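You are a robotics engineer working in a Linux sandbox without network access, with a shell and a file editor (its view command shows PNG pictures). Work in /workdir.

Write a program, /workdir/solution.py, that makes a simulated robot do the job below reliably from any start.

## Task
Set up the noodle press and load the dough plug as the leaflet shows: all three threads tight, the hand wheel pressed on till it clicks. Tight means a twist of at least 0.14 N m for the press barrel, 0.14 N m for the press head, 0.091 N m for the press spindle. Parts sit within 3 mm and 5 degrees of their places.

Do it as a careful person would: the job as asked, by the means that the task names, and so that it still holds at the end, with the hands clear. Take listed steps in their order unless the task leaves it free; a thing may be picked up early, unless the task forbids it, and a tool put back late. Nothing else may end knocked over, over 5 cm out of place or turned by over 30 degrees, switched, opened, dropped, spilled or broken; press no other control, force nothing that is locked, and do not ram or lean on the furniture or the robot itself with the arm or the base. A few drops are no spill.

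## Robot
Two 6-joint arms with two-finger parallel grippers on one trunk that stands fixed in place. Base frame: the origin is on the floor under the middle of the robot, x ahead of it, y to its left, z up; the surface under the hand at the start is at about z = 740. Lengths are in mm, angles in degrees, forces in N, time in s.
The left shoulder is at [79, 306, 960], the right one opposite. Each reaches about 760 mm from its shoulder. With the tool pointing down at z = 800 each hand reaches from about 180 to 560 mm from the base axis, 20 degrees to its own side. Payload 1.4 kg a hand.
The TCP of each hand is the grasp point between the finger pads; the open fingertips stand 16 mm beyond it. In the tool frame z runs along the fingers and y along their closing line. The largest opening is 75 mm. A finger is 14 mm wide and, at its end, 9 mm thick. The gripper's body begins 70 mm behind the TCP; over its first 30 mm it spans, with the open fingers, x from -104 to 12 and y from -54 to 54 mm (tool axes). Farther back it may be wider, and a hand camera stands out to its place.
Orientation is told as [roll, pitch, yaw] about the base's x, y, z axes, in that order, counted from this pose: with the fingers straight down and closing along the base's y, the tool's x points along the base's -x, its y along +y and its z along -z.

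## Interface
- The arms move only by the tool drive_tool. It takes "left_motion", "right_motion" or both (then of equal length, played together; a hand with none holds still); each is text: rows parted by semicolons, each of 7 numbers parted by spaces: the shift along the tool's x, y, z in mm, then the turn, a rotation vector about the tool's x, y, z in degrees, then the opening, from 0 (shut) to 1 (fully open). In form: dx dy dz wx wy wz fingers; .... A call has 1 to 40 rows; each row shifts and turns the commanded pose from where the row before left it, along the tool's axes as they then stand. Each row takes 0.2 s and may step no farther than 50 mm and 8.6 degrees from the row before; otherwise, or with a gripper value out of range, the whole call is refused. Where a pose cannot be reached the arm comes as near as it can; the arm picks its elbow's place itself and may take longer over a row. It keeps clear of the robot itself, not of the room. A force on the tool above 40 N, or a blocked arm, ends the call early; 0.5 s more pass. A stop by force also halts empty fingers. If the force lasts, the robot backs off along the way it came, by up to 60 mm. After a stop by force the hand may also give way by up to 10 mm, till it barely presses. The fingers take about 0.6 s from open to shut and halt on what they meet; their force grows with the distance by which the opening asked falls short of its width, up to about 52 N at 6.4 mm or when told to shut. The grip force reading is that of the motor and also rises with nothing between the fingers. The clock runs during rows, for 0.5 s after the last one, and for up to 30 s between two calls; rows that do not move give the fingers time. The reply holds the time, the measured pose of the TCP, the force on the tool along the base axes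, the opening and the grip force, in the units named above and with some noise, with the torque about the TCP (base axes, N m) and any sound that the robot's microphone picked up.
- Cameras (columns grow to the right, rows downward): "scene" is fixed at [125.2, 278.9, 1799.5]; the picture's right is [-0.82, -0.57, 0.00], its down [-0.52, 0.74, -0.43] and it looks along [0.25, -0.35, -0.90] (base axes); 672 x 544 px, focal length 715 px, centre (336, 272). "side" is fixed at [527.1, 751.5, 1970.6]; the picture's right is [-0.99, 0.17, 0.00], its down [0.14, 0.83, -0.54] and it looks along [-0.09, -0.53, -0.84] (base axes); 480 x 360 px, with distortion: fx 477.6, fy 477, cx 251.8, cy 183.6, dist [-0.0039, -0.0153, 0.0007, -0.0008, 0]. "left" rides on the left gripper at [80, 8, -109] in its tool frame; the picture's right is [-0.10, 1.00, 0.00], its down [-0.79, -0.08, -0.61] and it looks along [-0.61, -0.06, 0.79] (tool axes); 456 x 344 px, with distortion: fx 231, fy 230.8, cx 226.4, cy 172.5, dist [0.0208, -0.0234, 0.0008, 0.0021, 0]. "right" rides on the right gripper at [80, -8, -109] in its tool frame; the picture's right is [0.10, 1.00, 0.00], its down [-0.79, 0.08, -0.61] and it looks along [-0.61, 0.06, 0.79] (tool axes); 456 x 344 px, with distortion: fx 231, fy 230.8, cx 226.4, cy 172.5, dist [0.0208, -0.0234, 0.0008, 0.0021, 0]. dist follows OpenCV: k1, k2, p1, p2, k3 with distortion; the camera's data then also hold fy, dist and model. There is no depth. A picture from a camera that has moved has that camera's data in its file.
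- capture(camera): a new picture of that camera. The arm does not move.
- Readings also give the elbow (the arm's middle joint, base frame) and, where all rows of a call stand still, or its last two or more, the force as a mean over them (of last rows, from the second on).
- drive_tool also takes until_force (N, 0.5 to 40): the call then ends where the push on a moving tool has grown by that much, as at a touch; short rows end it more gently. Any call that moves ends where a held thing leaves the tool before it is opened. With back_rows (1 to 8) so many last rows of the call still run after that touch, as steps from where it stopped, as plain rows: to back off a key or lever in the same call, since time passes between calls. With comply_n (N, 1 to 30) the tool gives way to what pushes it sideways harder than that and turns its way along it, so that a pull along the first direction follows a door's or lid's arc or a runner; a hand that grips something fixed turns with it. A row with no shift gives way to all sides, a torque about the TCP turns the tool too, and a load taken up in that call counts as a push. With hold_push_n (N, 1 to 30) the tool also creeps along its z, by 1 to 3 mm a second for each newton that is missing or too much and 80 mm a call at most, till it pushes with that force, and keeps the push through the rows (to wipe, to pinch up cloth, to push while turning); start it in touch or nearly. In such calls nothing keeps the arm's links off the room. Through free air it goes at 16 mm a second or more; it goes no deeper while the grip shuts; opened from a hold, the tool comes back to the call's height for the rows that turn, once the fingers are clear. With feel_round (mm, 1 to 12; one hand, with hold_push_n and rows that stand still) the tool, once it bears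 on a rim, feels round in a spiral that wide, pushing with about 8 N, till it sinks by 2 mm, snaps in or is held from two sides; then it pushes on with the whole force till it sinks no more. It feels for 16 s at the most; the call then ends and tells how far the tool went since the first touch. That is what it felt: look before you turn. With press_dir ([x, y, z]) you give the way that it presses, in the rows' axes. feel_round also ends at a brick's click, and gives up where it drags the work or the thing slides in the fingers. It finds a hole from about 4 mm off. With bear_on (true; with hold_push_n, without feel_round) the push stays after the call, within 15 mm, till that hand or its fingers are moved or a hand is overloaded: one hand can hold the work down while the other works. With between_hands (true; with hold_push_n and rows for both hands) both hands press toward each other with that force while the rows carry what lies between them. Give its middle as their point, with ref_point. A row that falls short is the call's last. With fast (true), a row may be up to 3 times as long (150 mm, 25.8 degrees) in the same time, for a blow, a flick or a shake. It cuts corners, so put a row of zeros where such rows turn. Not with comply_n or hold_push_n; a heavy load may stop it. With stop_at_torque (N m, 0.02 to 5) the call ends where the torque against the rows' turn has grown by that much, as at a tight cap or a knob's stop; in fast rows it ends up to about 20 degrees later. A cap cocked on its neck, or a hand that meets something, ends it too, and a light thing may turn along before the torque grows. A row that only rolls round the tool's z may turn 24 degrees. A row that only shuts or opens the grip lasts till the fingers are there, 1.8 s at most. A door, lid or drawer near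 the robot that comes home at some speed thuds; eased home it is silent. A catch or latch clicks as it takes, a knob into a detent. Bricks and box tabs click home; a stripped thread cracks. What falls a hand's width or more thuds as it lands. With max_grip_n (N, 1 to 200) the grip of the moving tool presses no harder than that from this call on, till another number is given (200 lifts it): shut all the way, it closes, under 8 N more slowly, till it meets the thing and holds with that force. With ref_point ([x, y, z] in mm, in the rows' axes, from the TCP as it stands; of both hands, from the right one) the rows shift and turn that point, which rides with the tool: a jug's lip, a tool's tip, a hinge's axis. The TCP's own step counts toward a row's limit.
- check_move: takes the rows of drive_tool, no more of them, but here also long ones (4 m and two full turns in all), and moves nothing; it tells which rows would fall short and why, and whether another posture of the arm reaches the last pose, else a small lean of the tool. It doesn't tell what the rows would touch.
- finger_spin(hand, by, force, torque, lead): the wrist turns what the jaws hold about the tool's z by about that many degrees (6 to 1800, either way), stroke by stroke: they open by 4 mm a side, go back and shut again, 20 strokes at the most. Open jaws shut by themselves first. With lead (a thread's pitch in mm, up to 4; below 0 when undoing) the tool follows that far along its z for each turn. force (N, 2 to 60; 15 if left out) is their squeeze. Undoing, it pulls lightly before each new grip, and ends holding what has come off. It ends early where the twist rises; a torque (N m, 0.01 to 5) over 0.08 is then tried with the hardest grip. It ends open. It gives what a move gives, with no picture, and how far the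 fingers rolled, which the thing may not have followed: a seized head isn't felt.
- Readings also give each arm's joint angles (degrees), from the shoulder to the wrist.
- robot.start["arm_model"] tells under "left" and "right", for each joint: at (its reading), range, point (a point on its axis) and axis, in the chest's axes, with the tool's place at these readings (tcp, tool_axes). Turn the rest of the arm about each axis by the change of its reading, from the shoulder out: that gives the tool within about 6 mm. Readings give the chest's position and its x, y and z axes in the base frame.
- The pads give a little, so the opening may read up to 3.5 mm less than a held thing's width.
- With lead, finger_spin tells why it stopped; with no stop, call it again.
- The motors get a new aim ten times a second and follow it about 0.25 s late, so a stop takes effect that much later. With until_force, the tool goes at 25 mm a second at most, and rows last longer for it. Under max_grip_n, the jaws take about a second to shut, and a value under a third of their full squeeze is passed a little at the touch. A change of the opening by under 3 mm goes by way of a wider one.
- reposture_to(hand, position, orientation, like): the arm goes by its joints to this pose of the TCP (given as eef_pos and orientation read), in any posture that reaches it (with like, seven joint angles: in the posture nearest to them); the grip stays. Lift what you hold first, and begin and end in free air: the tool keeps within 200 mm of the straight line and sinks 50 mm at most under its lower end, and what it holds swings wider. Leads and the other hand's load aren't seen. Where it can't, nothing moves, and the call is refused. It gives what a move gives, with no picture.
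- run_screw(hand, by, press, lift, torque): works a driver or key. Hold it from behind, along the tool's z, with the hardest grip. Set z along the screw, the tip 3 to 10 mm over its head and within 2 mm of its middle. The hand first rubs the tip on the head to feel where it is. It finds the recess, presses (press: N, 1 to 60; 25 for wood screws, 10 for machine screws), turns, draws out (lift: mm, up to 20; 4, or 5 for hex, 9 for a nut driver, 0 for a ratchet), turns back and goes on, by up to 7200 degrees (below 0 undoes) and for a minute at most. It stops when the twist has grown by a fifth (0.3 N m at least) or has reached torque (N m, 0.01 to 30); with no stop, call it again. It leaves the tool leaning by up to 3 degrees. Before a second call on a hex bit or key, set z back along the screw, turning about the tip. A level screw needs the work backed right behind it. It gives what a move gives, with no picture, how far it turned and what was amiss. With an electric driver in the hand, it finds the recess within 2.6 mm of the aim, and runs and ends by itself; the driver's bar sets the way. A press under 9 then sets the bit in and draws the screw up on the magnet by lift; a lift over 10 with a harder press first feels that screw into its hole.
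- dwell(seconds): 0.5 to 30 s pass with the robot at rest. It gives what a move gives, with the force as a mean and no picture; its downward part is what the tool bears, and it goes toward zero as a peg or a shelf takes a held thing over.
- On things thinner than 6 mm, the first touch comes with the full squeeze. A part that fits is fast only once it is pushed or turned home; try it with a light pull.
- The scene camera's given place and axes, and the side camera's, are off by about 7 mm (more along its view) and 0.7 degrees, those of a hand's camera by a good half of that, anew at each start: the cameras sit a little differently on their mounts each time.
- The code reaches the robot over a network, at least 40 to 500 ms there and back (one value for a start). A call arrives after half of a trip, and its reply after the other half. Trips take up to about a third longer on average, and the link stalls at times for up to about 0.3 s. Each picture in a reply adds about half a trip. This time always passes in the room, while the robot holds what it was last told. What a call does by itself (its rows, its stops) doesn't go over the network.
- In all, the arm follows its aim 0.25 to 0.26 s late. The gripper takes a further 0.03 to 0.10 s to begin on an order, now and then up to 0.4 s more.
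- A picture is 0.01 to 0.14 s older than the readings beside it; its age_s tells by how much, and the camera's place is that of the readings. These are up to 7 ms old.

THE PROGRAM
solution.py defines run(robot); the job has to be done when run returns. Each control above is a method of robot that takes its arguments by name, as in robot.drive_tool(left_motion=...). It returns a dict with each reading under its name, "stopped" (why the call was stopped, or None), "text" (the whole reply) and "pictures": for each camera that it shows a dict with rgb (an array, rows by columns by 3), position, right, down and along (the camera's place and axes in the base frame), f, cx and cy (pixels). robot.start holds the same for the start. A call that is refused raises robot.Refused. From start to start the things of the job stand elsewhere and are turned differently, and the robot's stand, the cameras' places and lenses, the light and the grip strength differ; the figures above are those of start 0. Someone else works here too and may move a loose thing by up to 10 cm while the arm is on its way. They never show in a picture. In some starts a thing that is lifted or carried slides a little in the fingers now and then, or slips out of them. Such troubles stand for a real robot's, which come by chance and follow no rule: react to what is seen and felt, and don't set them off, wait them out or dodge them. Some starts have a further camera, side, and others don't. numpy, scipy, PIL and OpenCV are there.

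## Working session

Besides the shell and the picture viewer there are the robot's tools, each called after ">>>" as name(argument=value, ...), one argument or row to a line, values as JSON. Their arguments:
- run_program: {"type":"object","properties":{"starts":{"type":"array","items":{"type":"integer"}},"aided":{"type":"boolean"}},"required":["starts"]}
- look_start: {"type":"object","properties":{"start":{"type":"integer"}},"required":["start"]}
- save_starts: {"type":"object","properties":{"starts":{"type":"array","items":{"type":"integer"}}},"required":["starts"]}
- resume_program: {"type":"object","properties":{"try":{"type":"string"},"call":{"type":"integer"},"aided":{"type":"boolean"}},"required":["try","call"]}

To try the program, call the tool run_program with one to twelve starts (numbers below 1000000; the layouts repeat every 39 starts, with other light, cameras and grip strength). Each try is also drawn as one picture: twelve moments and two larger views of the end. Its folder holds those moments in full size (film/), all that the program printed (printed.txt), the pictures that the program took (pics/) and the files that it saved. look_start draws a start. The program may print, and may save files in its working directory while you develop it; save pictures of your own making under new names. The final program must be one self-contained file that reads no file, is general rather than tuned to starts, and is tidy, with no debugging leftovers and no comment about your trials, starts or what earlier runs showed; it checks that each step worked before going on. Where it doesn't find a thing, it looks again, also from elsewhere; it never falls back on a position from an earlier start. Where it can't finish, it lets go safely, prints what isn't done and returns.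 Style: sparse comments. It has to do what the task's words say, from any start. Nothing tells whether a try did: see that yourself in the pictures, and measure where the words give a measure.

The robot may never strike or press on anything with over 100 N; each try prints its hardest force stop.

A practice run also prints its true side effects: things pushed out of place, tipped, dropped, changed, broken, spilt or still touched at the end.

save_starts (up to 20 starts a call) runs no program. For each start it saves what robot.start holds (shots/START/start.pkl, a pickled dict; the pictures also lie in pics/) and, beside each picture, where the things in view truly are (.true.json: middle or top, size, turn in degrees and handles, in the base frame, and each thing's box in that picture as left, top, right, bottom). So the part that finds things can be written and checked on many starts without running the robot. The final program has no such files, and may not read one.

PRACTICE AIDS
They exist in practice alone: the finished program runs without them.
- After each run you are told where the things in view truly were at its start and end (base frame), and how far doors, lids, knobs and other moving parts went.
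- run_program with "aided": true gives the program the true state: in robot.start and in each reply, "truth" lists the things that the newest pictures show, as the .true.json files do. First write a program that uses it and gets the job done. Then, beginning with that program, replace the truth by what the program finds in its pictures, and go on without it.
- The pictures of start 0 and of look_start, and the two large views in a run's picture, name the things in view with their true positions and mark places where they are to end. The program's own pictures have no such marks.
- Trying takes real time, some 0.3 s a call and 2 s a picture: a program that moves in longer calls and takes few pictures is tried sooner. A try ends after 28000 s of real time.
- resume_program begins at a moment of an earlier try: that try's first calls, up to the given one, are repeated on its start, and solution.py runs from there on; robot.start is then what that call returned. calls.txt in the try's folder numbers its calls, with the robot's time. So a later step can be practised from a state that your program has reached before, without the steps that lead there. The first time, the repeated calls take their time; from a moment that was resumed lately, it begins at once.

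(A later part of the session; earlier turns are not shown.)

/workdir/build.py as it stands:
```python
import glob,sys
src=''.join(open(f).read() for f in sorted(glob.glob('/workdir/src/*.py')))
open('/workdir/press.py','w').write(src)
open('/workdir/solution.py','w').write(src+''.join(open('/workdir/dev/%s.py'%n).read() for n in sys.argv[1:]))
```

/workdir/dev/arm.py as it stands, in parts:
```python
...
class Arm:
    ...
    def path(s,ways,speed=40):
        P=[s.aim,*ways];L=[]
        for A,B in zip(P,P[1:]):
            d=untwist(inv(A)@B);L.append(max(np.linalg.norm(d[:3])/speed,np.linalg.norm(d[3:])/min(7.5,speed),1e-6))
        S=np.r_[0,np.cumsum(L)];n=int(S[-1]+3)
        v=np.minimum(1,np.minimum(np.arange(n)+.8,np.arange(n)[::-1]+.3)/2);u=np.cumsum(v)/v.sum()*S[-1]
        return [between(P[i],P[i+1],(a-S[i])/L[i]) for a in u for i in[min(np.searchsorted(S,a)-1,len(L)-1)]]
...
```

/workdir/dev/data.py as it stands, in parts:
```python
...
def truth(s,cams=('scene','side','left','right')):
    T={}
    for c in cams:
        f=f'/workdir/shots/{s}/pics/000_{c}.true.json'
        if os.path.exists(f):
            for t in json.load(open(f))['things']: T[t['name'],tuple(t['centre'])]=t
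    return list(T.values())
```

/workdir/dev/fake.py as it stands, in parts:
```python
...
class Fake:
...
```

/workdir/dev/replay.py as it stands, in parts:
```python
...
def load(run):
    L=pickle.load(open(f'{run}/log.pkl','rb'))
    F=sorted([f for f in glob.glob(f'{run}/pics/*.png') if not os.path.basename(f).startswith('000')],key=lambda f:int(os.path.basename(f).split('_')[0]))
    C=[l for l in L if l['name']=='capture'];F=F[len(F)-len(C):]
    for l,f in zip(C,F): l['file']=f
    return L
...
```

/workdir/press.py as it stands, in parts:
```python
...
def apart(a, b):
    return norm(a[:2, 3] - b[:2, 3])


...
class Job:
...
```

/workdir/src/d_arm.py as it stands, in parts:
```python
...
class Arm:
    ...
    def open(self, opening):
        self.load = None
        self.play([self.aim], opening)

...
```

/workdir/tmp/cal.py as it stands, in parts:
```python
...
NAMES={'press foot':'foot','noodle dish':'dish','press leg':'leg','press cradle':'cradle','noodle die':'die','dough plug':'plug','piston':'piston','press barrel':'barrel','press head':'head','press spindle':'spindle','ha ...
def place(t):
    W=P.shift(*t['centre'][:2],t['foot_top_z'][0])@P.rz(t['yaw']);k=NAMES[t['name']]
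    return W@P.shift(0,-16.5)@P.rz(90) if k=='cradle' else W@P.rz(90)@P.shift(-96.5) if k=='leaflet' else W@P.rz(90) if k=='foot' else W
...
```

```bash
cd /workdir; cat src/f_finding.py src/g_plan.py
```

```text
# Finding things

# The heights of each thing's clearest outlines, and its colour inside the first of them: brightness,
# red and yellow as log ratios to the table's. The surest come first.
LOOKS = {
    "foot": ((13, 32), (-0.35, 0.62, 0.02)), "rack": ((26,), (-0.13, 0.25, 0.3)), "head": ((24,), (-0.4, 0.26, 0.95)),
    "piston": ((11,), (-0.45, -0.47, -0.35)), "die": ((17,), (-0.35, 0.25, 0.9)), "cradle": ((8,), (0.25, 0, 0)),
    "dish": ((26,), (0.38, 0, 0)), "saucer": ((13,), (0.23, -0.12, -0.08)), "barrel": ((77,), (-0.15, 0, 0)),
    "wheel": ((24,), (-0.65, 0, 0)), "plug": ((38,), (0.35, 0.04, 0.04)), "spindle": ((43,), (0.1, 0, 0)),
}
TABLE_AREA = (130, -760), (880, 560)
SWEEP = ((-15, 245, 960, (12,)), (0, 290, 960, (20, -18, -52)), (20, 440, 930, (-50, -28, -5, 18)))
STANDING = certainty(4, 4, 1, 0.5, 0.5, 5)
GOOD_FIT = 0.72
LEG_FLOOR, SAUCER_FLOOR = 6.0, 5.0


def tones(colours):
    return colours.mean(2), colours[..., 0] - colours[..., 1], colours[..., 1] - colours[..., 2]


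def propose(chart, kind, count):
    """The likeliest upright places of a thing in the chart, with their scores."""
    (heights, colour), shape = LOOKS[kind], SHAPES[kind]
    _, colours, weight = chart.layer(heights[0])
    strange = np.minimum(sum(((tone - usual) / spread) ** 2
                             for tone, usual, spread in zip(tones(colours), colour, (0.45, 0.14, 0.22))), 4)
    yaws, scores = np.arange(0, shape.period or 1, 250 / shape.radius), []
    for yaw in yaws:
        points, tangents = apply(rz(yaw), shape.points), apply(rz(yaw), shape.tangents)
        levels, across = [abs(points[:, 2] - height) <= 2 for height in heights], tangents[:, 0] - 1j * tangents[:, 1]
        rim = points[levels[0], :2]
        scores.append(np.mean([chart.gather(chart.layer(height)[0], points[level, :2], -across[level] ** 2 / level.sum())
                               for height, level in zip(heights, levels)], 0)
                      - 0.2 * chart.gather(strange, rim - 4 * unit(rim), 1 / len(rim)))
    scores = np.where(weight > 0.005, scores, -1)
    return [(shift(*chart.grid[cell], TABLE) @ rz(yaws[scores.argmax(0)[cell]]), scores.max(0)[cell])
            for cell in chart.peaks(scores.max(0), count, 20)]


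def find_leaflet(chart, beyond_x):
    """The middle of the leaflet's lower edge: a bright line of the board's length."""
    bright = np.clip(chart.layer(0)[1].mean(2), 0.05, 0.25)
    along, past = np.arange(-208, 209, 2), np.r_[-250:-214:2, 216:252:2]
    strips = [(x, ys, weight) for depth in (2, 5, 8)
              for x, ys, weight in ((depth, along, 1), (-depth, along, -1), (depth, past, -2))]
    x, y, weights = np.array([(x, y, weight) for x, ys, weight in strips for y in ys]).T
    scores = {yaw: chart.gather(bright, apply(rz(yaw), np.c_[x, y, 0 * x])[:, :2], weights)
              * (chart.grid[..., 0] > beyond_x) for yaw in range(-12, 13)}
    yaw = max(scores, key=lambda yaw: scores[yaw].max())
    return shift(*chart.grid[chart.peaks(scores[yaw], 1, 0)[0]], TABLE) @ rz(yaw) @ shift(-8)


def red_disc(views):
    """Roughly where the foot is, by its colour alone."""
    chart = Chart(views, (100, -500), (750, 400))
    disc = np.vstack([circle(r, r) for r in range(10, 85, 8)])
    share = chart.gather(np.float32(tones(chart.layer(14)[1])[1] > 0.35), disc, 1 / len(disc))
    return shift(*chart.grid[share > share.max() - 0.02].mean(0), TABLE) if share.max() > 0.6 else None


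def sight_foot(view):
    place = red_disc([view])
    if place is None:
        return None
    best = max((view.fit(SHAPES["foot"], inv(view.pose) @ place @ rz(yaw), certainty(15, 15, 15, 4, 4, 30),
                         widths=(7, 5, 4, 3, 2, 1.3, 0.9, 0.7)) for yaw in range(0, 120, 15)), key=Fit.merit)
    return best if best.merit() > GOOD_FIT else None


class Eyes:
    """Calibrates the arms, charts the table and keeps track of the things on it."""

    def __init__(self, scene, arms):
        self.scene, self.arms, self.views, self.bare_spots = scene, arms, [], []

    def take(self, arm):
        for other in self.arms:
            if other is not arm:
                self.scene.park(other)

    def look_from(self, arm, q):
        self.take(arm)
        self.scene.travel(arm, q, None if arm.load else FULL_OPENING)
        return arm.look()

    def sweep(self, arm, offset=0):
        stops = [arm.solve(arm.base @ rz((bearing - offset) * arm.side) @ shift(radius, 0, height) @ hand(0, tilt))
                 for tilt, radius, height, bearings in SWEEP for bearing in bearings]
        gap = self.scene.gauge(arm, FULL_OPENING)
        return [self.look_from(arm, q) for q in stops if q is not None and gap(q) > 15]

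    def viewpoints(self, arm, spot, count):
        """Postures, as near and as unlike as may be, in which the hand camera sees the spot."""
        gap, found = self.scene.gauge(arm, FULL_OPENING, arm.load, bool(arm.load), TABLE + 15), []
        for distance in range(230, 640, 35):
            for yaw, tilt in itertools.product(sorted(range(-90, 91, 15), key=abs), (0, 12, -10, 24, 36)):
                q = arm.solve(shift(*spot[:3, 3]) @ hand(arm.bearing(spot) + yaw, tilt)
                              @ shift(0.38 * distance - 80, 0, 109 - 0.925 * distance), 3)
                if q is not None and gap(q) > 20:
                    found.append(q)
            if len(found) > 4 * count:
                break
        chosen = found[:1]
        while len(chosen) < min(count, len(found)):
            chosen.append(max(found, key=lambda q: norm((q - chosen) * [2, 2, 2, 1, 1, 1]).min()))
        return chosen

    def calibrate(self, arm, foot):
        """Learns an arm's errors from pictures of the foot, and gives the foot's place."""
        for attempt in range(3):
            views = self.sweep(arm, 8 * attempt)
            if not attempt:
                arm.fit_mount(views)
            spot = red_disc(views) if foot is None or attempt == 1 else foot
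            if spot is None:
                continue
            views += [self.look_from(arm, q) for q in sorted(self.viewpoints(arm, spot, 9), key=lambda q: q[5])]
            sightings = [(view, fit) for view in views for fit in [sight_foot(view)] if fit]
            if len(sightings) < 6:
                continue
            seen = upright(sightings[-1][0].pose @ sightings[-1][1].pose)
            place, misfits = arm.calibrate(sightings, shift(z=TABLE - seen[2, 3]) @ seen)
            if (misfits < 60).mean() > 0.75:
                self.views += views
                return place
            arm.set_errors(0 * arm.errors)
        raise Trouble(f"the {arm.name} hand camera could not be calibrated on the foot")

    def prepare(self):
        foot = None
        for arm in self.arms:
            place = self.calibrate(arm, foot)
            if foot is not None and apart(place, foot) < 35:
                place = place @ rz(120 * round(heading(inv(place) @ foot) / 120))
                arm.frame = foot @ inv(place)
                arm.set_errors(arm.errors)
            else:
                foot = place
            own = [view for view in self.views if view.arm is arm]
            _, colours, weight = Chart(own, (320, 150 * arm.side - 300), (520, 150 * arm.side + 300)).layer(0)
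            arm.table_colour = np.exp(np.median(colours[weight > 0.01], 0) / 2)
        self.scene.add("foot", foot)
        self.chart_table()

    def confirm(self, kind, place):
        """Fits a thing in the three pictures that show its place best. Gives the place and how well it fitted."""
        shape = SHAPES[kind]
        views = sorted(self.views, key=lambda view: -len(view.outline(shape, inv(view.pose) @ place)[0])
                       / norm((view.pose - place)[:3, 3]) ** 2)[:3]
        fits = [view.fit(shape, inv(view.pose) @ place, certainty(3, 3, 1.5, 0.7, 0.7, 4)) for view in views]
        found = [view.pose @ fit.pose for view, fit in zip(views, fits)]
        middle = np.median([seen[:2, 3] for seen in found], 0)
        merits = sorted(fit.merit() * (norm(seen[:2, 3] - middle) < 6) for fit, seen in zip(fits, found))
        return shift(*middle, place[2, 3]) @ rz(heading(found[0])), merits[1]

    def identify(self, chart, kind):
        """Adds the thing to the scene if the chart shows it. Otherwise gives the places that came nearest."""
        saucers, options = self.scene.all("saucer"), []
        for place, score in propose(chart, kind, 8):
            if kind == "plug" and saucers and apart(place, saucers[0].place) < 25:
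                place = shift(z=SAUCER_FLOOR) @ place
            elif self.scene.is_taken(place, 8):
                continue
            u, v, _ = apply(inv(self.scene.leaflet), place[:3, 3])
            if len(options) < 3 and (u < 0 or abs(v) > LEAFLET_HALF_WIDTH):
                options.append((*self.confirm(kind, place), score))
        good = [option for option in options if option[1] > GOOD_FIT + 0.03 and option[2] > 0.2]
        if good:
            self.scene.add(kind, max(good, key=lambda option: 2 * option[1] + option[2])[0])
        return [] if good else [option[0] for option in options[:2]]

    def chart_table(self):
        for attempt in range(4):
            chart = Chart(self.views, *TABLE_AREA)
            self.scene.leaflet = find_leaflet(chart, self.scene.all("foot")[0].place[0, 3] + 85)
            doubts = {kind: self.identify(chart, kind) for kind in LOOKS if not self.scene.all(kind)}
            missing = [kind for kind in doubts if kind != "saucer" and not self.scene.all(kind)]
            if not missing or attempt == 3:
                break
            for arm in self.arms:
                spots = [spot for kind in missing for spot in doubts[kind] if spot[1, 3] * arm.side > 0]
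                self.views += [self.look_from(arm, q) for spot in spots for q in self.viewpoints(arm, spot, 2)]
                if attempt:
                    self.views += self.sweep(arm, 14 - 7 * attempt or 14)
        for rack in self.scene.all("rack"):
            legs = [self.confirm("leg", rack.place @ shift(*hole, LEG_FLOOR)) for hole in RACK_HOLES]
            for place, _ in sorted(legs, key=lambda leg: -leg[1])[:3]:
                self.scene.add("leg", place, rack)
        self.scene.charted = True
        edges, colours, weight = chart.layer(0)
        plain = np.all([abs(tone) < limit for tone, limit in zip(tones(colours), (0.3, 0.07, 0.07))], 0)
        room = cv2.distanceTransform(np.uint8(plain & (abs(edges) < 0.4) & (weight > 0.02)), cv2.DIST_L2, 5)
        self.bare_spots = np.dstack([chart.grid, room * chart.CELL])[::12, ::12].reshape(-1, 3)

    def fit(self, view, thing, place, prior, start=None):
        back = inv(view.pose)
        others = [(other.shape, back @ other.place) for other in self.scene.things
                  if other is not thing and apart(other.place, place) < 200]
        return view.fit(thing.shape, back @ place, prior, others, None if start is None else back @ start)

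    def track(self, view, thing, prior=STANDING):
        """Whether the picture shows a thing at its place or, if it is loose, nearby. Notes the place."""
        fit = self.fit(view, thing, thing.place, prior)
        if fit.merit() < GOOD_FIT + 0.06 and thing.kind in LOOKS and not thing.carrier:
            chart = Chart([view], thing.place[:2, 3] - 220, thing.place[:2, 3] + 220)
            places = [place for place, score in propose(chart, thing.kind, 4) if score > 0.2
                      and apart(place, thing.place) < 130 and not self.scene.is_taken(place, 0, thing)]
            fits = [self.fit(view, thing, place, STANDING) for place in places]
            fit = max([fit] + [other for other in fits if other.merit() > GOOD_FIT + 0.03], key=Fit.merit)
        if fit.merit() < GOOD_FIT:
            return False
        if apart(view.pose @ fit.pose, thing.place) > 5 or abs(heading(inv(thing.place) @ view.pose @ fit.pose)) > 8:
            self.scene.move(thing, view.pose @ fit.pose)
        thing.place = view.pose @ fit.pose
        return True

    def locate(self, view, thing):
        """Finds a thing in this picture or else from other places; then False is given."""
        root, arm = thing, view.arm
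        while root.carrier:
            root = root.carrier
        for attempt, q in enumerate(itertools.chain([None], (q for spot in [root.place] for q in
                                                             self.viewpoints(arm, spot, 4)))):
            view = view if q is None else self.look_from(arm, q)
            if self.track(view, thing) or root is not thing and self.track(view, root) and self.track(view, thing):
                return attempt == 0
        raise Trouble(f"the {thing.kind} is not where it was")

    def watch(self, view, near):
        """Checks on the loose things around a place."""
        for thing in self.scene.things:
            if not thing.carrier and thing is not view.arm.load and 10 < apart(thing.place, near) < 220:
                at = inv(view.pose) @ thing.place
                if len(view.outline(thing.shape, at)[0]) > 0.3 * len(thing.shape.points):
                    before = thing.place
                    if self.track(view, thing) and apart(thing.place, before) < 5:
                        thing.place = before


# Planning

@dataclass(frozen=True)
class Step:
    """How one part goes on. The first three heights are those of its bottom over the table."""
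    kind: str
    guide: str  # the part that it is lined up with
    entry: float  # where it first meets the press
    depth: float  # how far down the hand takes it, before any turning
    seat: float
    floor: float  # the fingertips stay this far over its bottom
    width: float
    force: float
    pitch: float = 0.0
    torque: float = 0.0

    @property
    def clearance(self):
        """How far the open hand has to rise to be well clear of the part."""
        return max(SHAPES[self.kind].height - self.floor + 14, 32)


STEPS = (
    Step("dish", "foot", 18, 14, 14, 13, 5, 30),
    Step("leg", "foot", 32, 14, 14, 50, 12, 30),
    Step("cradle", "foot", 103, 89, 89, 9, 49.5, 40),
    Step("die", "cradle", 106, 100, 97, 7, 42, 25),
    Step("barrel", "cradle", 115, 103, 97, 42, 49, 26, pitch=3, torque=0.3),
    Step("plug", "barrel", 174, 155, 115, 22, 38, 10),
    Step("piston", "barrel", 174, 156, 155, 19.5, 18, 20),
    Step("head", "barrel", 174, 172, 166, 5, 58, 22, pitch=3, torque=0.3),
    Step("spindle", "head", 200, 199, 187, 27, 26, 34, pitch=4, torque=0.2),
    Step("wheel", "spindle", 242, 231, 231, 11, 49, 25),
)
SEATS = {"foot": 0, **{step.kind: step.seat for step in STEPS}}
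TILTS = (0, 10, 20, -10, 28, 35, 42, -20, 48, 54, 60)
FINGER_PLAY = 15.0
HOVER = 10.0


@dataclass
class Berth:
    """Where a part is to be put down: its pose when the hand has pushed it in, and the way in."""
    place: np.ndarray
    entry: float
    period: float = 0.0
    threaded: bool = False


@dataclass
class Plan:
    cost: float
    arm: Arm = None
    grasp: np.ndarray = None


def grasps(step, tilt):
    """Tool poses in the part's frame. The dish is too wide for the hand and is pinched by its wall."""
    c, s = cos_sin(tilt)
    if step.kind == "dish":
        return [shift(0, 40.5 * side, 20) @ rx(-22 * side) @ hand(0, tilt) @ shift(z=-9) for side in (1, -1)]
    return [shift(z=step.floor + 7 * (c + abs(s))) @ hand(0, tilt) @ shift(z=-9)]


def strain(arm, gap, tool, low, high):
    """How awkward it is for the arm to move between these heights over a tool pose."""
    postures = [arm.solve(shift(z=z) @ tool, 2) for z in (high, low)]
    if any(q is None for q in postures):
        return np.inf
    room, q = min(gap(q) for q in postures), postures[1]
    return 10 / room + (q[5] / 90) ** 2 + ((q[4] - 90) / 30) ** 2 if room > 2.5 else np.inf


def approach(arm, gap, step, berth, hold):
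    """The cost, the best yaw of the part in its berth, and the range of yaws to screw it through."""
    yaws = np.arange(0, 360, berth.period or 10)
    high = max(berth.entry + HOVER, step.clearance)
    costs = np.array([strain(arm, gap, berth.place @ rz(yaw) @ inv(hold), 6, high) for yaw in yaws])
    best = costs.argmin()
    if not berth.threaded or np.isinf(costs[best]):
        return costs[best], yaws[best], None
    usable = np.roll(costs < costs[best] + 5, -best)
    first, last = yaws[best] + 10 * (usable.argmin() - 1), yaws[best] - 10 * usable[::-1].argmin()
    if first - last < 40:
        return np.inf, None, None
    return costs[best] + 200 / (first - last), min(first, max(yaws[best], last + 120)), (first, last)


def plan_transfer(scene, arms, step, thing, berth):
    """The easiest way to take a thing and put it into a berth with one grasp."""
    best = Plan(np.inf)
    yaws = range(30, 390, 60) if thing.kind == "wheel" else range(0, 360, 15)
    gaps = {arm: scene.gauge(arm, step.width + FINGER_PLAY, thing) for arm in arms}
    for tilt, arm in itertools.product(TILTS, arms):
        for grasp in grasps(step, tilt) if (tilt / 22) ** 2 < best.cost else ():
            putting = None
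            for yaw in yaws:
                cost = (tilt / 22) ** 2 + strain(arm, gaps[arm], thing.place @ rz(yaw) @ grasp, 0, step.clearance + HOVER)
                if cost < best.cost and (putting is None or berth.period):
                    putting = approach(arm, gaps[arm], step, berth, inv(rz(yaw) @ grasp))[0]
                if cost < best.cost and cost + putting < best.cost:
                    best = Plan(cost + putting, arm, rz(yaw) @ grasp)
    return best


def plan_relay(scene, arms, step, thing, berth, spots):
    """A free place on the table to which the thing can be taken, and from there on into the berth."""
    best, best_cost = None, np.inf
    places = [shift(x, y, TABLE) for x, y, room in spots if room > thing.shape.radius + 8]
    places = [place for place in places if not scene.is_taken(place, thing.shape.radius + 35, thing)]
    places.sort(key=lambda place: sum(abs(apart(place, arm.base) - 380) ** 2 for arm in arms))
    start = thing.place
    for place in places[:60:3]:
        halt = Berth(place, 0)
        cost = plan_transfer(scene, arms, step, thing, halt).cost
        if cost < best_cost:
            thing.place = place
            cost += 2 * plan_transfer(scene, arms, step, thing, berth).cost
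            thing.place = start
        if cost < best_cost:
            best, best_cost = halt, cost
    return best
```

```bash
cd /workdir; cat src/h_job.py; cat dev/fake.py dev/replay.py tmp/cal.py
```

```text
# Handling

IN_HAND = certainty(1, 1, 1, 1.5, 1.5, 2)
SLIPPED = certainty(5, 5, 5, 10, 10, 10)
SEATED = certainty(2, 2, 2, 3, 3, 4)


class Job:
    def __init__(self, robot):
        self.link, self.scene = Link(robot), Scene()
        self.arms = [Arm(self.link, "right"), Arm(self.link, "left")]
        self.eyes = Eyes(self.scene, self.arms)

    def one(self, kind):
        if not self.scene.all(kind):
            raise Trouble(f"the {kind} was not found")
        return self.scene.all(kind)[0]

    def seat(self, step, socket):
        guide = upright(self.one(step.guide).place)
        return guide @ shift(*(SOCKETS[socket] if step.kind == "leg" else (0, 0)), step.seat - SEATS[step.guide])

    def berth(self, step, socket):
        return Berth(shift(z=step.depth - step.seat) @ self.seat(step, socket), step.entry - step.depth,
                     120 if step.kind == "cradle" else 0, step.pitch > 0)

    def pick(self, step, thing, berth):
        """Takes a thing with a grasp that suits the berth. Gives the arm that holds it."""
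        for _ in range(5):
            plan = plan_transfer(self.scene, self.arms, step, thing, berth)
            if plan.arm is None:
                raise Trouble(f"the {thing.kind} is out of reach")
            arm, planned, opening = plan.arm, thing.place, step.width + FINGER_PLAY
            self.eyes.take(arm)
            self.scene.travel(arm, arm.reach(shift(z=step.clearance + HOVER) @ planned @ plan.grasp), opening)
            view = arm.look()
            if not self.eyes.locate(view, thing) or apart(thing.place, planned) > 12:
                continue
            self.eyes.watch(view, thing.place)
            seen = thing.place
            arm.glide(shift(z=step.clearance - 6) @ upright(seen) @ plan.grasp)
            arm.settle(1.0)
            if not self.eyes.locate(arm.look(), thing) or apart(thing.place, seen) > 3:
                continue
            tool = upright(thing.place) @ plan.grasp
            if self.scene.gauge(arm, opening, thing)(arm.reach(tool)) < 1.5:
                continue
            arm.glide(tool, 10)
            arm.settle(0.7)
            if self.grab(arm, step, thing):
                return arm
        raise Trouble(f"the {thing.kind} could not be picked up")

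    def grab(self, arm, step, thing):
        tool, opening = arm.tool(), arm.opening
        if abs(arm.shut(step.force) + 1.2 - step.width) > 3.5:
            arm.open(opening)
            arm.rise(step.clearance)
            return False
        hold = inv(tool) @ upright(thing.place)
        if thing.kind != "dish":
            hold = shift(y=-apply(hold, [0, 0, step.floor + 7])[1]) @ hold
        arm.load, arm.hold, thing.carrier = thing, hold, None
        arm.rise(step.clearance + HOVER, 8)
        self.inspect_load(arm.look())
        return True

    def inspect_load(self, view):
        """Measures how the thing lies in the fingers."""
        arm, thing = view.arm, view.arm.load
        fit = self.eyes.fit(view, thing, thing.place, IN_HAND)
        if fit.merit() < GOOD_FIT + 0.06 or thing.kind == "dish":
            tool = arm.tool(view.joints)
            starts = [shift(z=-drop) @ tool @ shift(z=9) @ ry(swing) @ rx(roll) @ shift(z=-9) @ arm.hold
                      for drop, swing, roll in itertools.product((0, 4, 8), (0, -7, 7), (0, -6, 6))
                      if thing.kind == "dish" or not roll]
            slipped = max((self.eyes.fit(view, thing, start, SLIPPED) for start in starts), key=Fit.merit)
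            if slipped.merit() > max(fit.merit() + 0.03, GOOD_FIT) or thing.kind == "dish":
                fit = slipped
        if fit.merit() > GOOD_FIT - 0.06:
            arm.hold = arm.mount @ fit.pose
            thing.place = view.pose @ fit.pose

    def line_up(self, arm, step, berth_of, guide):
        """Brings the load to just over its berth. Gives its yaw there and the range for screwing."""
        for _ in range(4):
            berth = berth_of()
            gap = self.scene.gauge(arm, step.width + FINGER_PLAY, arm.load)
            cost, yaw, span = approach(arm, gap, step, berth, arm.hold)
            if np.isinf(cost):
                raise Trouble(f"the {step.kind} cannot be brought to its place")
            self.scene.travel(arm, arm.reach(shift(z=berth.entry + HOVER) @ berth.place @ rz(yaw) @ inv(arm.hold)))
            for _ in range(3):
                arm.settle(1.0)
                view = arm.look()
                self.inspect_load(view)
                if guide and (not self.eyes.locate(view, guide) or apart(berth_of().place, berth.place) > 10):
                    break
                over = shift(z=berth.entry + HOVER) @ berth_of().place @ rz(yaw)
                if norm(untwist(inv(arm.load.place) @ over)) < 2.5:
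                    return yaw, span
                arm.glide(over @ inv(arm.hold), 8)
        raise Trouble(f"the {step.kind} could not be lined up")

    def sink(self, arm, tool, entry):
        """Lowers the tool to a pose in short steps, and feels round wherever it gets stuck."""
        arm.glide(shift(z=entry + 2) @ tool, 5)
        arm.settle(0.4)
        stuck = 0
        while stuck < 5:
            above = arm.tool()[2, 3] - tool[2, 3]
            if above < 1.2:
                return True
            if stuck:
                self.feel_round(arm, shift(z=max(above - 2, 0)) @ tool, 1 + 0.7 * stuck, 1.5 + stuck)
            else:
                arm.glide(shift(z=max(above - 7, -1.5)) @ tool, 3)
            stuck = stuck + 1 if above - (arm.tool()[2, 3] - tool[2, 3]) < min(2.5, above / 2) else 0
        return False

    def feel_round(self, arm, tool, radius, force):
        radii, push = np.interp(range(19), [0, 5, 13, 17], [0.3, radius, radius, 0]), arm.push(force)
        arm.follow([arm.reach(shift(*(r * np.array(cos_sin(50 * i)))) @ tool) + push for i, r in enumerate(radii)])

    def twist_reading(self, arm):
        return arm.read("torque")[2]

    def screw(self, arm, step, berth, yaw, span):
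        """Turns the part in, stroke by stroke, till it is tight."""
        first, last = span
        full = 360 * (step.depth - step.seat) / step.pitch
        done, idle = 0.0, []

        def tool(angle, turned):
            return shift(z=-step.pitch * min(turned, full) / 360) @ berth.place @ rz(angle) @ inv(arm.hold)

        def advance(angle, pace, push=0.0, **options):
            nonlocal yaw, done
            extra = arm.push(push)
            stopped = arm.play([arm.reach(tool(a, done + yaw - a)) + extra
                                for a in np.linspace(yaw, angle, int(abs(yaw - angle) / pace) + 2)[1:]], **options)
            if stopped and "torque" not in stopped:
                raise Trouble(f"the {arm.name} arm {stopped}")
            if stopped:
                angle = yaw + heading(inv(berth.place @ rz(yaw)) @ arm.tool() @ arm.hold @ rz((yaw - angle) / 2))\
                    - (yaw - angle) / 2
            done, yaw = done + yaw - angle, angle
            return stopped

        thing = arm.load
        while done < full + 540:
            if advance(last, 7, 2.5 if done < 200 else 0, stop_at_torque=0.2):
                level = np.median(idle or [0.08])
                for _ in range(8):
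                    advance(yaw - 2, 2)
                    if self.twist_reading(arm) > level + step.torque:
                        advance(yaw + 5, 2)
                        return done
                    if yaw < last - 4:
                        break
                if yaw > last + 15:
                    continue
            else:
                idle.append(self.twist_reading(arm))
            arm.open(step.width + 10)
            arm.follow(arm.paced([arm.reach(tool(a, done)) for a in np.linspace(yaw, first, 25)], 40))
            arm.settle(0.8)
            yaw = first
            if abs(arm.shut(step.force) + 1.2 - step.width) > 3.5:
                raise Trouble(f"the {step.kind} was lost while it was screwed in")
            arm.load = thing
        raise Trouble(f"the {step.kind} did not get tight")

    def snap(self, arm, tool):
        """Presses the wheel on till it clicks."""
        for force in (6, 10, 14, 18):
            if self.link.heard:
                return True
            self.feel_round(arm, shift(z=max(arm.tool()[2, 3] - tool[2, 3] - 2, 0)) @ tool, 1.0, force)
        return bool(self.link.heard)

    def let_go(self, arm, step):
        arm.bias = arm.bias / 2
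        arm.follow([arm.joints()] * 2)
        arm.open(step.width + FINGER_PLAY)
        arm.rise(step.clearance, 10)

    def put(self, arm, step, berth_of, guide):
        thing = arm.load
        for _ in range(4):
            yaw, span = self.line_up(arm, step, berth_of, guide)
            berth = berth_of()
            tool = berth.place @ rz(yaw) @ inv(arm.hold)
            self.link.heard = []
            if step.kind == "wheel" and guide:
                self.sink(arm, shift(z=5) @ tool, berth.entry - 5)
                inside = self.snap(arm, tool)
            else:
                inside = self.sink(arm, tool, berth.entry)
            if inside:
                if span:
                    self.feel_round(arm, tool, 2, 3)
                    self.screw(arm, step, berth, yaw, span)
                thing.place = upright(berth.place) @ rz(heading(inv(berth.place) @ arm.tool() @ arm.hold))
                self.let_go(arm, step)
                return
            arm.glide(shift(z=berth.entry + HOVER) @ tool, 5)
        raise Trouble(f"the {step.kind} did not go in")

    def check(self, arm, step, thing, socket):
        view = arm.look()
        seat = self.seat(step, socket)
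        thing.place = seat @ rz(heading(inv(seat) @ thing.place))
        thing.carrier = self.one(step.guide)
        fit = self.eyes.fit(view, thing, thing.place, SEATED)
        return fit, untwist(inv(thing.place) @ view.pose @ fit.pose)

    def fit_part(self, step, thing, socket=0):
        def berth_of():
            return self.berth(step, socket)

        if plan_transfer(self.scene, self.arms, step, thing, berth_of()).cost > 12:
            halt = plan_relay(self.scene, self.arms, step, thing, berth_of(), self.eyes.bare_spots)
            if halt:
                self.put(self.pick(step, thing, halt), step, lambda: halt, None)
        arm = self.pick(step, thing, berth_of())
        self.put(arm, step, berth_of, self.one(step.guide))
        self.check(arm, step, thing, socket)

    def assemble(self):
        self.eyes.prepare()
        for step in STEPS:
            if step.kind == "leg":
                foot = self.one("foot").place
                sockets = sorted(range(3), key=lambda i: -apart(foot @ shift(*SOCKETS[i]), self.arms[1].base))
                for leg, socket in zip(sorted(self.scene.all("leg"), key=lambda leg: leg.place[1, 3]), sockets):
                    self.fit_part(step, leg, socket)
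            else:
                self.fit_part(step, self.one(step.kind))
        for arm in self.arms:
            self.scene.park(arm)


def run(robot):
    Job(robot).assemble()
"""Kinematic stand-in for dry runs: exact arm, pictures from the saved start."""
import pickle,numpy as np
from scipy.spatial.transform import Rotation as Ro
class Fake:
    class Refused(Exception): pass
    def __init__(s,P,st):
        s.P=P;s.start=pickle.load(open(f'/workdir/shots/{st}/start.pkl','rb'));s.r={k:v for k,v in s.start.items() if k!='pictures'};s.T={};s.M={};s.n=0
        for h in('left','right'):
            a,b,c=s.r[h+'_orientation'];s.T[h]=P.shift(*s.r[h+'_eef_pos'])@P.rz(c)@P.ry(b)@P.rx(a)@P.ry(180);s.M[h]=P.inv(s.T[h])@P.camera_pose(s.start['pictures'][h])
    def drive_tool(s,**k):
        s.r=dict(s.r);s.n+=1
        for h in s.T:
            for row in k.get(h+'_motion','').split(';'):
                if not row: continue
                v=np.array(row.split(),float);assert np.linalg.norm(v[:3])<=50 and np.linalg.norm(v[3:6])<=8.6 and 0<=v[6]<=1,v
                s.T[h]=s.T[h]@s.P.twist(v[:6]);s.r['t']+=.2;s.r[h+'_grip_width']=75*v[6]
            s.r[h+'_eef_pos']=s.T[h][:3,3];s.r[h+'_orientation']=Ro.from_matrix((s.T[h]@s.P.ry(180))[:3,:3]).as_euler('xyz',degrees=True)
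        s.r['t']+=.8;return s.r
    def capture(s,camera):
        C=s.T[camera]@s.M[camera]
        return {'pictures':{camera:{**s.start['pictures'][camera],'position':C[:3,3],'right':C[:3,0],'down':C[:3,1],'along':C[:3,2]}}}
    def check_move(s,**k): return {'text':''}
import pickle,glob,os,cv2,numpy as np
def load(run):
    L=pickle.load(open(f'{run}/log.pkl','rb'))
    F=sorted([f for f in glob.glob(f'{run}/pics/*.png') if not os.path.basename(f).startswith('000')],key=lambda f:int(os.path.basename(f).split('_')[0]))
    C=[l for l in L if l['name']=='capture'];F=F[len(F)-len(C):]
    for l,f in zip(C,F): l['file']=f
    return L
def reply(l):
    r=dict(l['r'])
    if 'file' in l:
        c=l['k']['camera'];r['pictures']={c:{**r['pictures'][c],'rgb':cv2.imread(l['file'])[:,:,::-1].copy()}}
    return r
class End(Exception): pass
class Replay:
    class Refused(Exception): pass
    def __init__(s,run): s.L=load(run);s.start=s.L[0]['r'];s.i=0
    def __getattr__(s,name):
        def f(**k):
            s.i+=1
            if s.i>=len(s.L) or s.L[s.i]['name']!=name: raise End(s.i)
            return reply(s.L[s.i])
        return f
def views(P,run):
    """Job and all views of a logged run, without running the program."""
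    R=Replay(run);job=P.Job(R);V=[]
    for i,l in enumerate(R.L):
        if 'left_eef_pos' in l['r']: job.link.latest=l['r']
        if 'file' in l:
            c=l['k']['camera'];a=[a for a in job.arms if a.name==c][0];v=P.View(a,reply(l)['pictures'][c]);v.truth=l['r'].get('truth');v.n=i;V.append(v)
    return job,V
import sys,time,glob,pickle;sys.path[:0]=['/workdir','/workdir/dev']
import press as P,numpy as np,replay,cv2
np.set_printoptions(suppress=True,precision=2,linewidth=200)
RUNS=['runs/022_start5']+[f'runs/023_start{s}' for s in(17,26,70,114)]
def truthof(V):
    T={}
    for v in V:
        for t in v.truth or []: T[t['name'],tuple(np.round(np.array(t['centre'])/8))]=t
    return list(T.values())
if __name__=='__main__':
  for run in RUNS:
    job,V=replay.views(P,run);f=[t for t in truthof(V) if t['name']=='press foot'][0];out={}
    for a in job.arms:
        W=[v for v in V if v.arm is a];a.fit_mount(W[:7]);t=time.time()
        S=[(v,job.sight_foot(v)) for v in W];S=[(v,g) for v,g in S if g and g.quality>.65]
        pl=P.upright(S[-1][0].pose@S[-1][1].pose);pl[2,3]=740
        for v,g in S: g.pose=min((g.pose@P.rz(k) for k in(0,120,240)),key=lambda T:abs(P.heading(P.inv(pl)@v.pose@T)));k=None
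        S=[(v,v.fit(P.SHAPES['foot'],g.pose,P.certainty(15,15,15,4,4,30),widths=(1.3,.9,.7))) for v,g in S]
        pl,sc=a.calibrate(S,pl)
        print(run[5:],a.name,len(S),'%.1fs'%(time.time()-t),'chi',np.round(sc).astype(int),pl[:2,3]-f['centre'][:2],round((P.heading(pl)-f['yaw']-90+60)%120-60,1),a.errors[:6])
        out[a.name]=(a.finger_mount,a.errors,pl)
    pickle.dump(out,open(run+'/cal.pkl','wb'))
  ims=[]
  for v in(V[3],V[20]):
    im=(255*(v.rgb[:,:,::-1]/255)**.6).astype(np.uint8).copy();cv2.drawContours(im,cv2.findContours(v.mask,1,1)[0],-1,(0,255,0));ims.append(im)
  cv2.imwrite('tmp/m.png',np.hstack(ims))
  import collections,re
  pr=[p for r in RUNS for p in pickle.load(open(r+'/keep.pkl','rb'))['probes']]
  print(collections.Counter(re.sub(r'[-\d.]+','#',t)[:170] for _,_,t in pr))
NAMES={'press foot':'foot','noodle dish':'dish','press leg':'leg','press cradle':'cradle','noodle die':'die','dough plug':'plug','piston':'piston','press barrel':'barrel','press head':'head','press spindle':'spindle','hand wheel':'wheel','pin rack':'rack','dough saucer':'saucer','leaflet':'leaflet'}
def place(t):
    W=P.shift(*t['centre'][:2],t['foot_top_z'][0])@P.rz(t['yaw']);k=NAMES[t['name']]
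    return W@P.shift(0,-16.5)@P.rz(90) if k=='cradle' else W@P.rz(90)@P.shift(-96.5) if k=='leaflet' else W@P.rz(90) if k=='foot' else W
def loaded(run):
    job,V=replay.views(P,run);T={}
    for t in truthof(V):
        if t['name'] in NAMES: T.setdefault(NAMES[t['name']],[]).append(place(t))
    C=pickle.load(open(run+'/cal.pkl','rb'))
    for a in job.arms:
        a.finger_mount,e,pl=C[a.name];a.set_errors(e);F=T['foot'][0];k=round(P.heading(P.inv(F)@pl)/120)*120
        a.stand=F@P.rz(k)@P.inv(pl)@a.stand;W=[v for v in V if v.arm is a]
        for v in W: v.mask_fingers()
        c=P.Chart(W,(320,150*a.side-300),(520,150*a.side+300));_,col,w=c.layer(0);a.table_colour=np.exp(np.median(col[w>.01],0)/2)
    return job,V,T
```

View /workdir/start0/pics/000_scene.png

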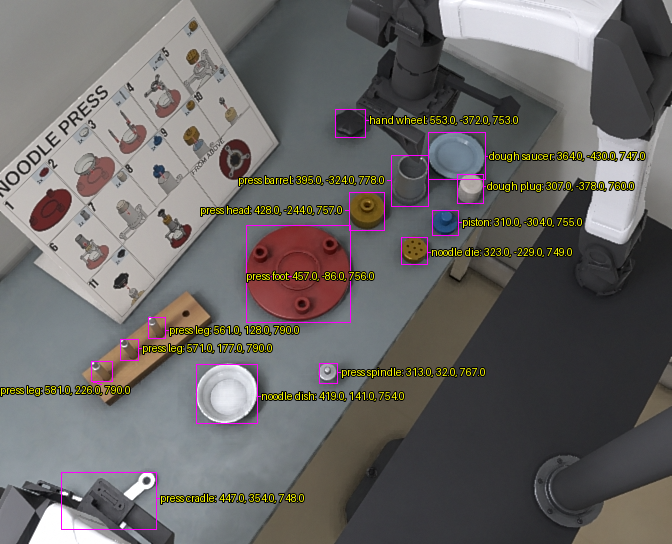

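```bash
cd /workdir; cat dev/data.py; python -c "
import sys;sys.path.insert(0,'dev')
import data
for t in data.truth(0): print(t)
" | cut -c1-400; ls runs/023_start17; cat runs/023_start17/printed.txt | head -20; ls runs/020_start3
```

```text
import pickle,json,cv2,numpy as np,glob,os
def pics(run):
    L=pickle.load(open(f'{run}/log.pkl','rb'));out=[]
    F=sorted([f for f in glob.glob(f'{run}/pics/*.png') if not os.path.basename(f).startswith('000')],key=lambda f:int(os.path.basename(f).split('_')[0]))
    C=[l for l in L if l['name']=='capture'];F=F[-len(C):];assert len(F)==len(C),(len(F),len(C))
    for l,f in zip(C,F):
        c=l['k']['camera'];p=dict(l['r']['pictures'][c]);assert c in f
        p['file']=f;p['hand']=c;p['tag']=l['tag'];p['last']=l['last'];p['truth']=l['r'].get('truth');p['n']=l['n']
        out.append(p)
    return out
def load(p):
    p=dict(p);p['rgb']=cv2.imread(p['file'])[:,:,::-1].copy();return p
from hand import *
def views(run,tags=None):
    P=pics(run);out=[]
    for h in SIDE:
        Q=[p for p in P if p['hand']==h]
        if not Q: continue
        tool=lambda p:pose(rot(p['last'][h+'_orientation']),p['last'][h+'_eef_pos'])
        op=[p for p in Q if p['last'][h+'_grip_width']>70][:5]
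        V=[(View(load(p)),p['last'][h+'_grip_width']) for p in op]
        d=pickle.load(open(f"shots/{run.split('start')[-1]}/start.pkl",'rb'));M0=inv(pose(rot(d[h+'_orientation']),d[h+'_eef_pos']))@View(d['pictures'][h]).T
        M=fit_mount(V,h,M0)
        for p in Q:
            if tags and p['tag'] not in tags: continue
            v=View(load(p));v.p=p;v.hand=h;v.mount=M;v.read=v.T@inv(M0);v.given=M0;v.T=v.read@M;blind(v,h,p['last'][h+'_grip_width'],M);out.append(v)
    return out
def truth(s,cams=('scene','side','left','right')):
    T={}
    for c in cams:
        f=f'/workdir/shots/{s}/pics/000_{c}.true.json'
        if os.path.exists(f):
            for t in json.load(open(f))['things']: T[t['name'],tuple(t['centre'])]=t
    return list(T.values())
{'name': 'press foot', 'centre': [457.0, -86.0, 756.0], 'size': [170.0, 170.0, 32.0], 'yaw': -77.0, 'tilt': 0, 'foot_top_z': [740.0, 772.0], 'box': [298, 92, 416, 190]}
{'name': 'noodle dish', 'centre': [419.0, 141.0, 754.0], 'size': [90.0, 88.0, 29.0], 'yaw': -158.0, 'tilt': 0, 'foot_top_z': [740.0, 769.0]}
{'name': 'press leg', 'centre': [581.0, 226.0, 790.0], 'size': [12.0, 12.0, 89.0], 'yaw': -102.0, 'tilt': 0, 'foot_top_z': [746.0, 835.0]}
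{'name': 'press leg', 'centre': [571.0, 177.0, 790.0], 'size': [12.0, 12.0, 89.0], 'yaw': -102.0, 'tilt': 0, 'foot_top_z': [746.0, 835.0], 'box': [453, 212, 462, 224]}
{'name': 'press leg', 'centre': [561.0, 128.0, 790.0], 'size': [12.0, 12.0, 89.0], 'yaw': -102.0, 'tilt': 0, 'foot_top_z': [746.0, 835.0], 'box': [434, 206, 462, 238]}
{'name': 'press cradle', 'centre': [447.0, 354.0, 748.0], 'size': [138.0, 123.0, 17.0], 'yaw': 168.0, 'tilt': 0, 'foot_top_z': [740.0, 757.0]}
{'name': 'noodle die', 'centre': [323.0, -229.0, 749.0], 'size': [42.0, 42.0, 18.0], 'yaw': -102.0, 'tilt': 0, 'foot_top_z': [740.0, 758.0], 'box': [272, 19, 311, 61]}
{'name': 'dough plug', 'centre': [307.0, -378.0, 760.0], 'size': [38.0, 38.0, 40.0], 'yaw': 117.0, 'tilt': 0, 'foot_top_z': [740.0, 780.0], 'box': [141, -7, 183, 29]}
{'name': 'piston', 'centre': [310.0, -304.0, 755.0], 'size': [42.0, 42.0, 30.0], 'yaw': 23.0, 'tilt': 0, 'foot_top_z': [740.0, 770.0], 'box': [212, -5, 249, 40]}
{'name': 'press barrel', 'centre': [395.0, -324.0, 778.0], 'size': [58.0, 58.0, 77.0], 'yaw': 10.0, 'tilt': 0, 'foot_top_z': [740.0, 817.0], 'box': [182, 65, 229, 130]}
{'name': 'press head', 'centre': [428.0, -244.0, 757.0], 'size': [58.0, 58.0, 34.0], 'yaw': 6.0, 'tilt': 0, 'foot_top_z': [740.0, 774.0], 'box': [241, 97, 281, 141]}
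{'name': 'press spindle', 'centre': [313.0, 32.0, 767.0], 'size': [26.0, 26.0, 55.0], 'yaw': 55.0, 'tilt': 0, 'foot_top_z': [740.0, 795.0]}
{'name': 'hand wheel', 'centre': [553.0, -372.0, 753.0], 'size': [54.0, 54.0, 27.0], 'yaw': -79.0, 'tilt': 0, 'foot_top_z': [740.0, 767.0], 'box': [171, 165, 189, 192]}
{'name': 'chilli paste pot', 'centre': [344.0, 505.0, 753.0], 'size': [48.0, 48.0, 26.0], 'yaw': -90.0, 'tilt': 0, 'foot_top_z': [740.0, 766.0]}
{'name': 'dough saucer', 'centre': [364.0, -430.0, 747.0], 'size': [100.0, 100.0, 14.0], 'yaw': -90.0, 'tilt': 0, 'foot_top_z': [740.0, 754.0], 'box': [82, 7, 165, 95]}
{'name': 'pot cap', 'centre': [434.0, 505.0, 745.0], 'size': [55.0, 55.0, 10.0], 'yaw': -90.0, 'tilt': 0, 'foot_top_z': [740.0, 750.0]}
cal.pkl
calls.txt
film
film.png
keep.pkl
log.pkl
pics
printed.txt
solution.py
cpu 5 calls 129
calls.txt
film
film.png
log.pkl
pics
printed.txt
solution.py
```

```bash
cd /workdir; python build.py hook; cat > tmp/plan.py <<'EOF'
import sys,time;sys.path[:0]=['/workdir','/workdir/dev','/workdir/tmp']
import press as P,numpy as np,data,fake
from cal import NAMES,place
np.set_printoptions(suppress=True,precision=1,linewidth=200)
def setup(s):
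    job=P.Job(fake.Fake(P,s));sc=job.scene
    seen=[]
    for t in data.truth(s):
        k=NAMES.get(t['name'])
        if not k: continue
        W=place(t)
        if any(k==a and P.apart(W,b)<10 for a,b in seen): continue
        seen.append((k,W))
        if k=='leaflet': sc.leaflet=W
        else: sc.add(k,W)
    sc.charted=True
    return job,[k for k,_ in seen]
if __name__=='__main__':
  import collections
  C=collections.Counter()
  for s in range(39):
    job,k=setup(s);C.update(set(k))
  print(C)
EOF
python tmp/plan.py; ls shots/0 shots/0/pics; python -c "
import json;d=json.load(open('/workdir/shots/0/pics/000_scene.true.json'));print(d.keys());print([t['name'] for t in d['things']]);print({k:v for k,v in d.items() if k!='things'})"
```

```text
Counter({'piston': 39, 'wheel': 39, 'plug': 39, 'cradle': 39, 'dish': 39, 'die': 39, 'leg': 39, 'barrel': 39, 'head': 39, 'spindle': 39, 'foot': 39, 'saucer': 21, 'rack': 9, 'leaflet': 8})
shots/0:
pics
start.pkl

shots/0/pics:
000_left.json
000_left.png
000_left.true.json
000_right.json
000_right.png
000_right.true.json
000_scene.json
000_scene.png
000_scene.true.json
000_side.json
000_side.png
000_side.true.json
dict_keys(['time_s', 'things'])
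['press foot', 'noodle dish', 'press leg', 'press leg', 'press leg', 'press cradle', 'noodle die', 'dough plug', 'piston', 'press barrel', 'press head', 'press spindle', 'hand wheel', 'chilli paste pot', 'dough saucer', 'pot cap']
{'time_s': 0.0}
```

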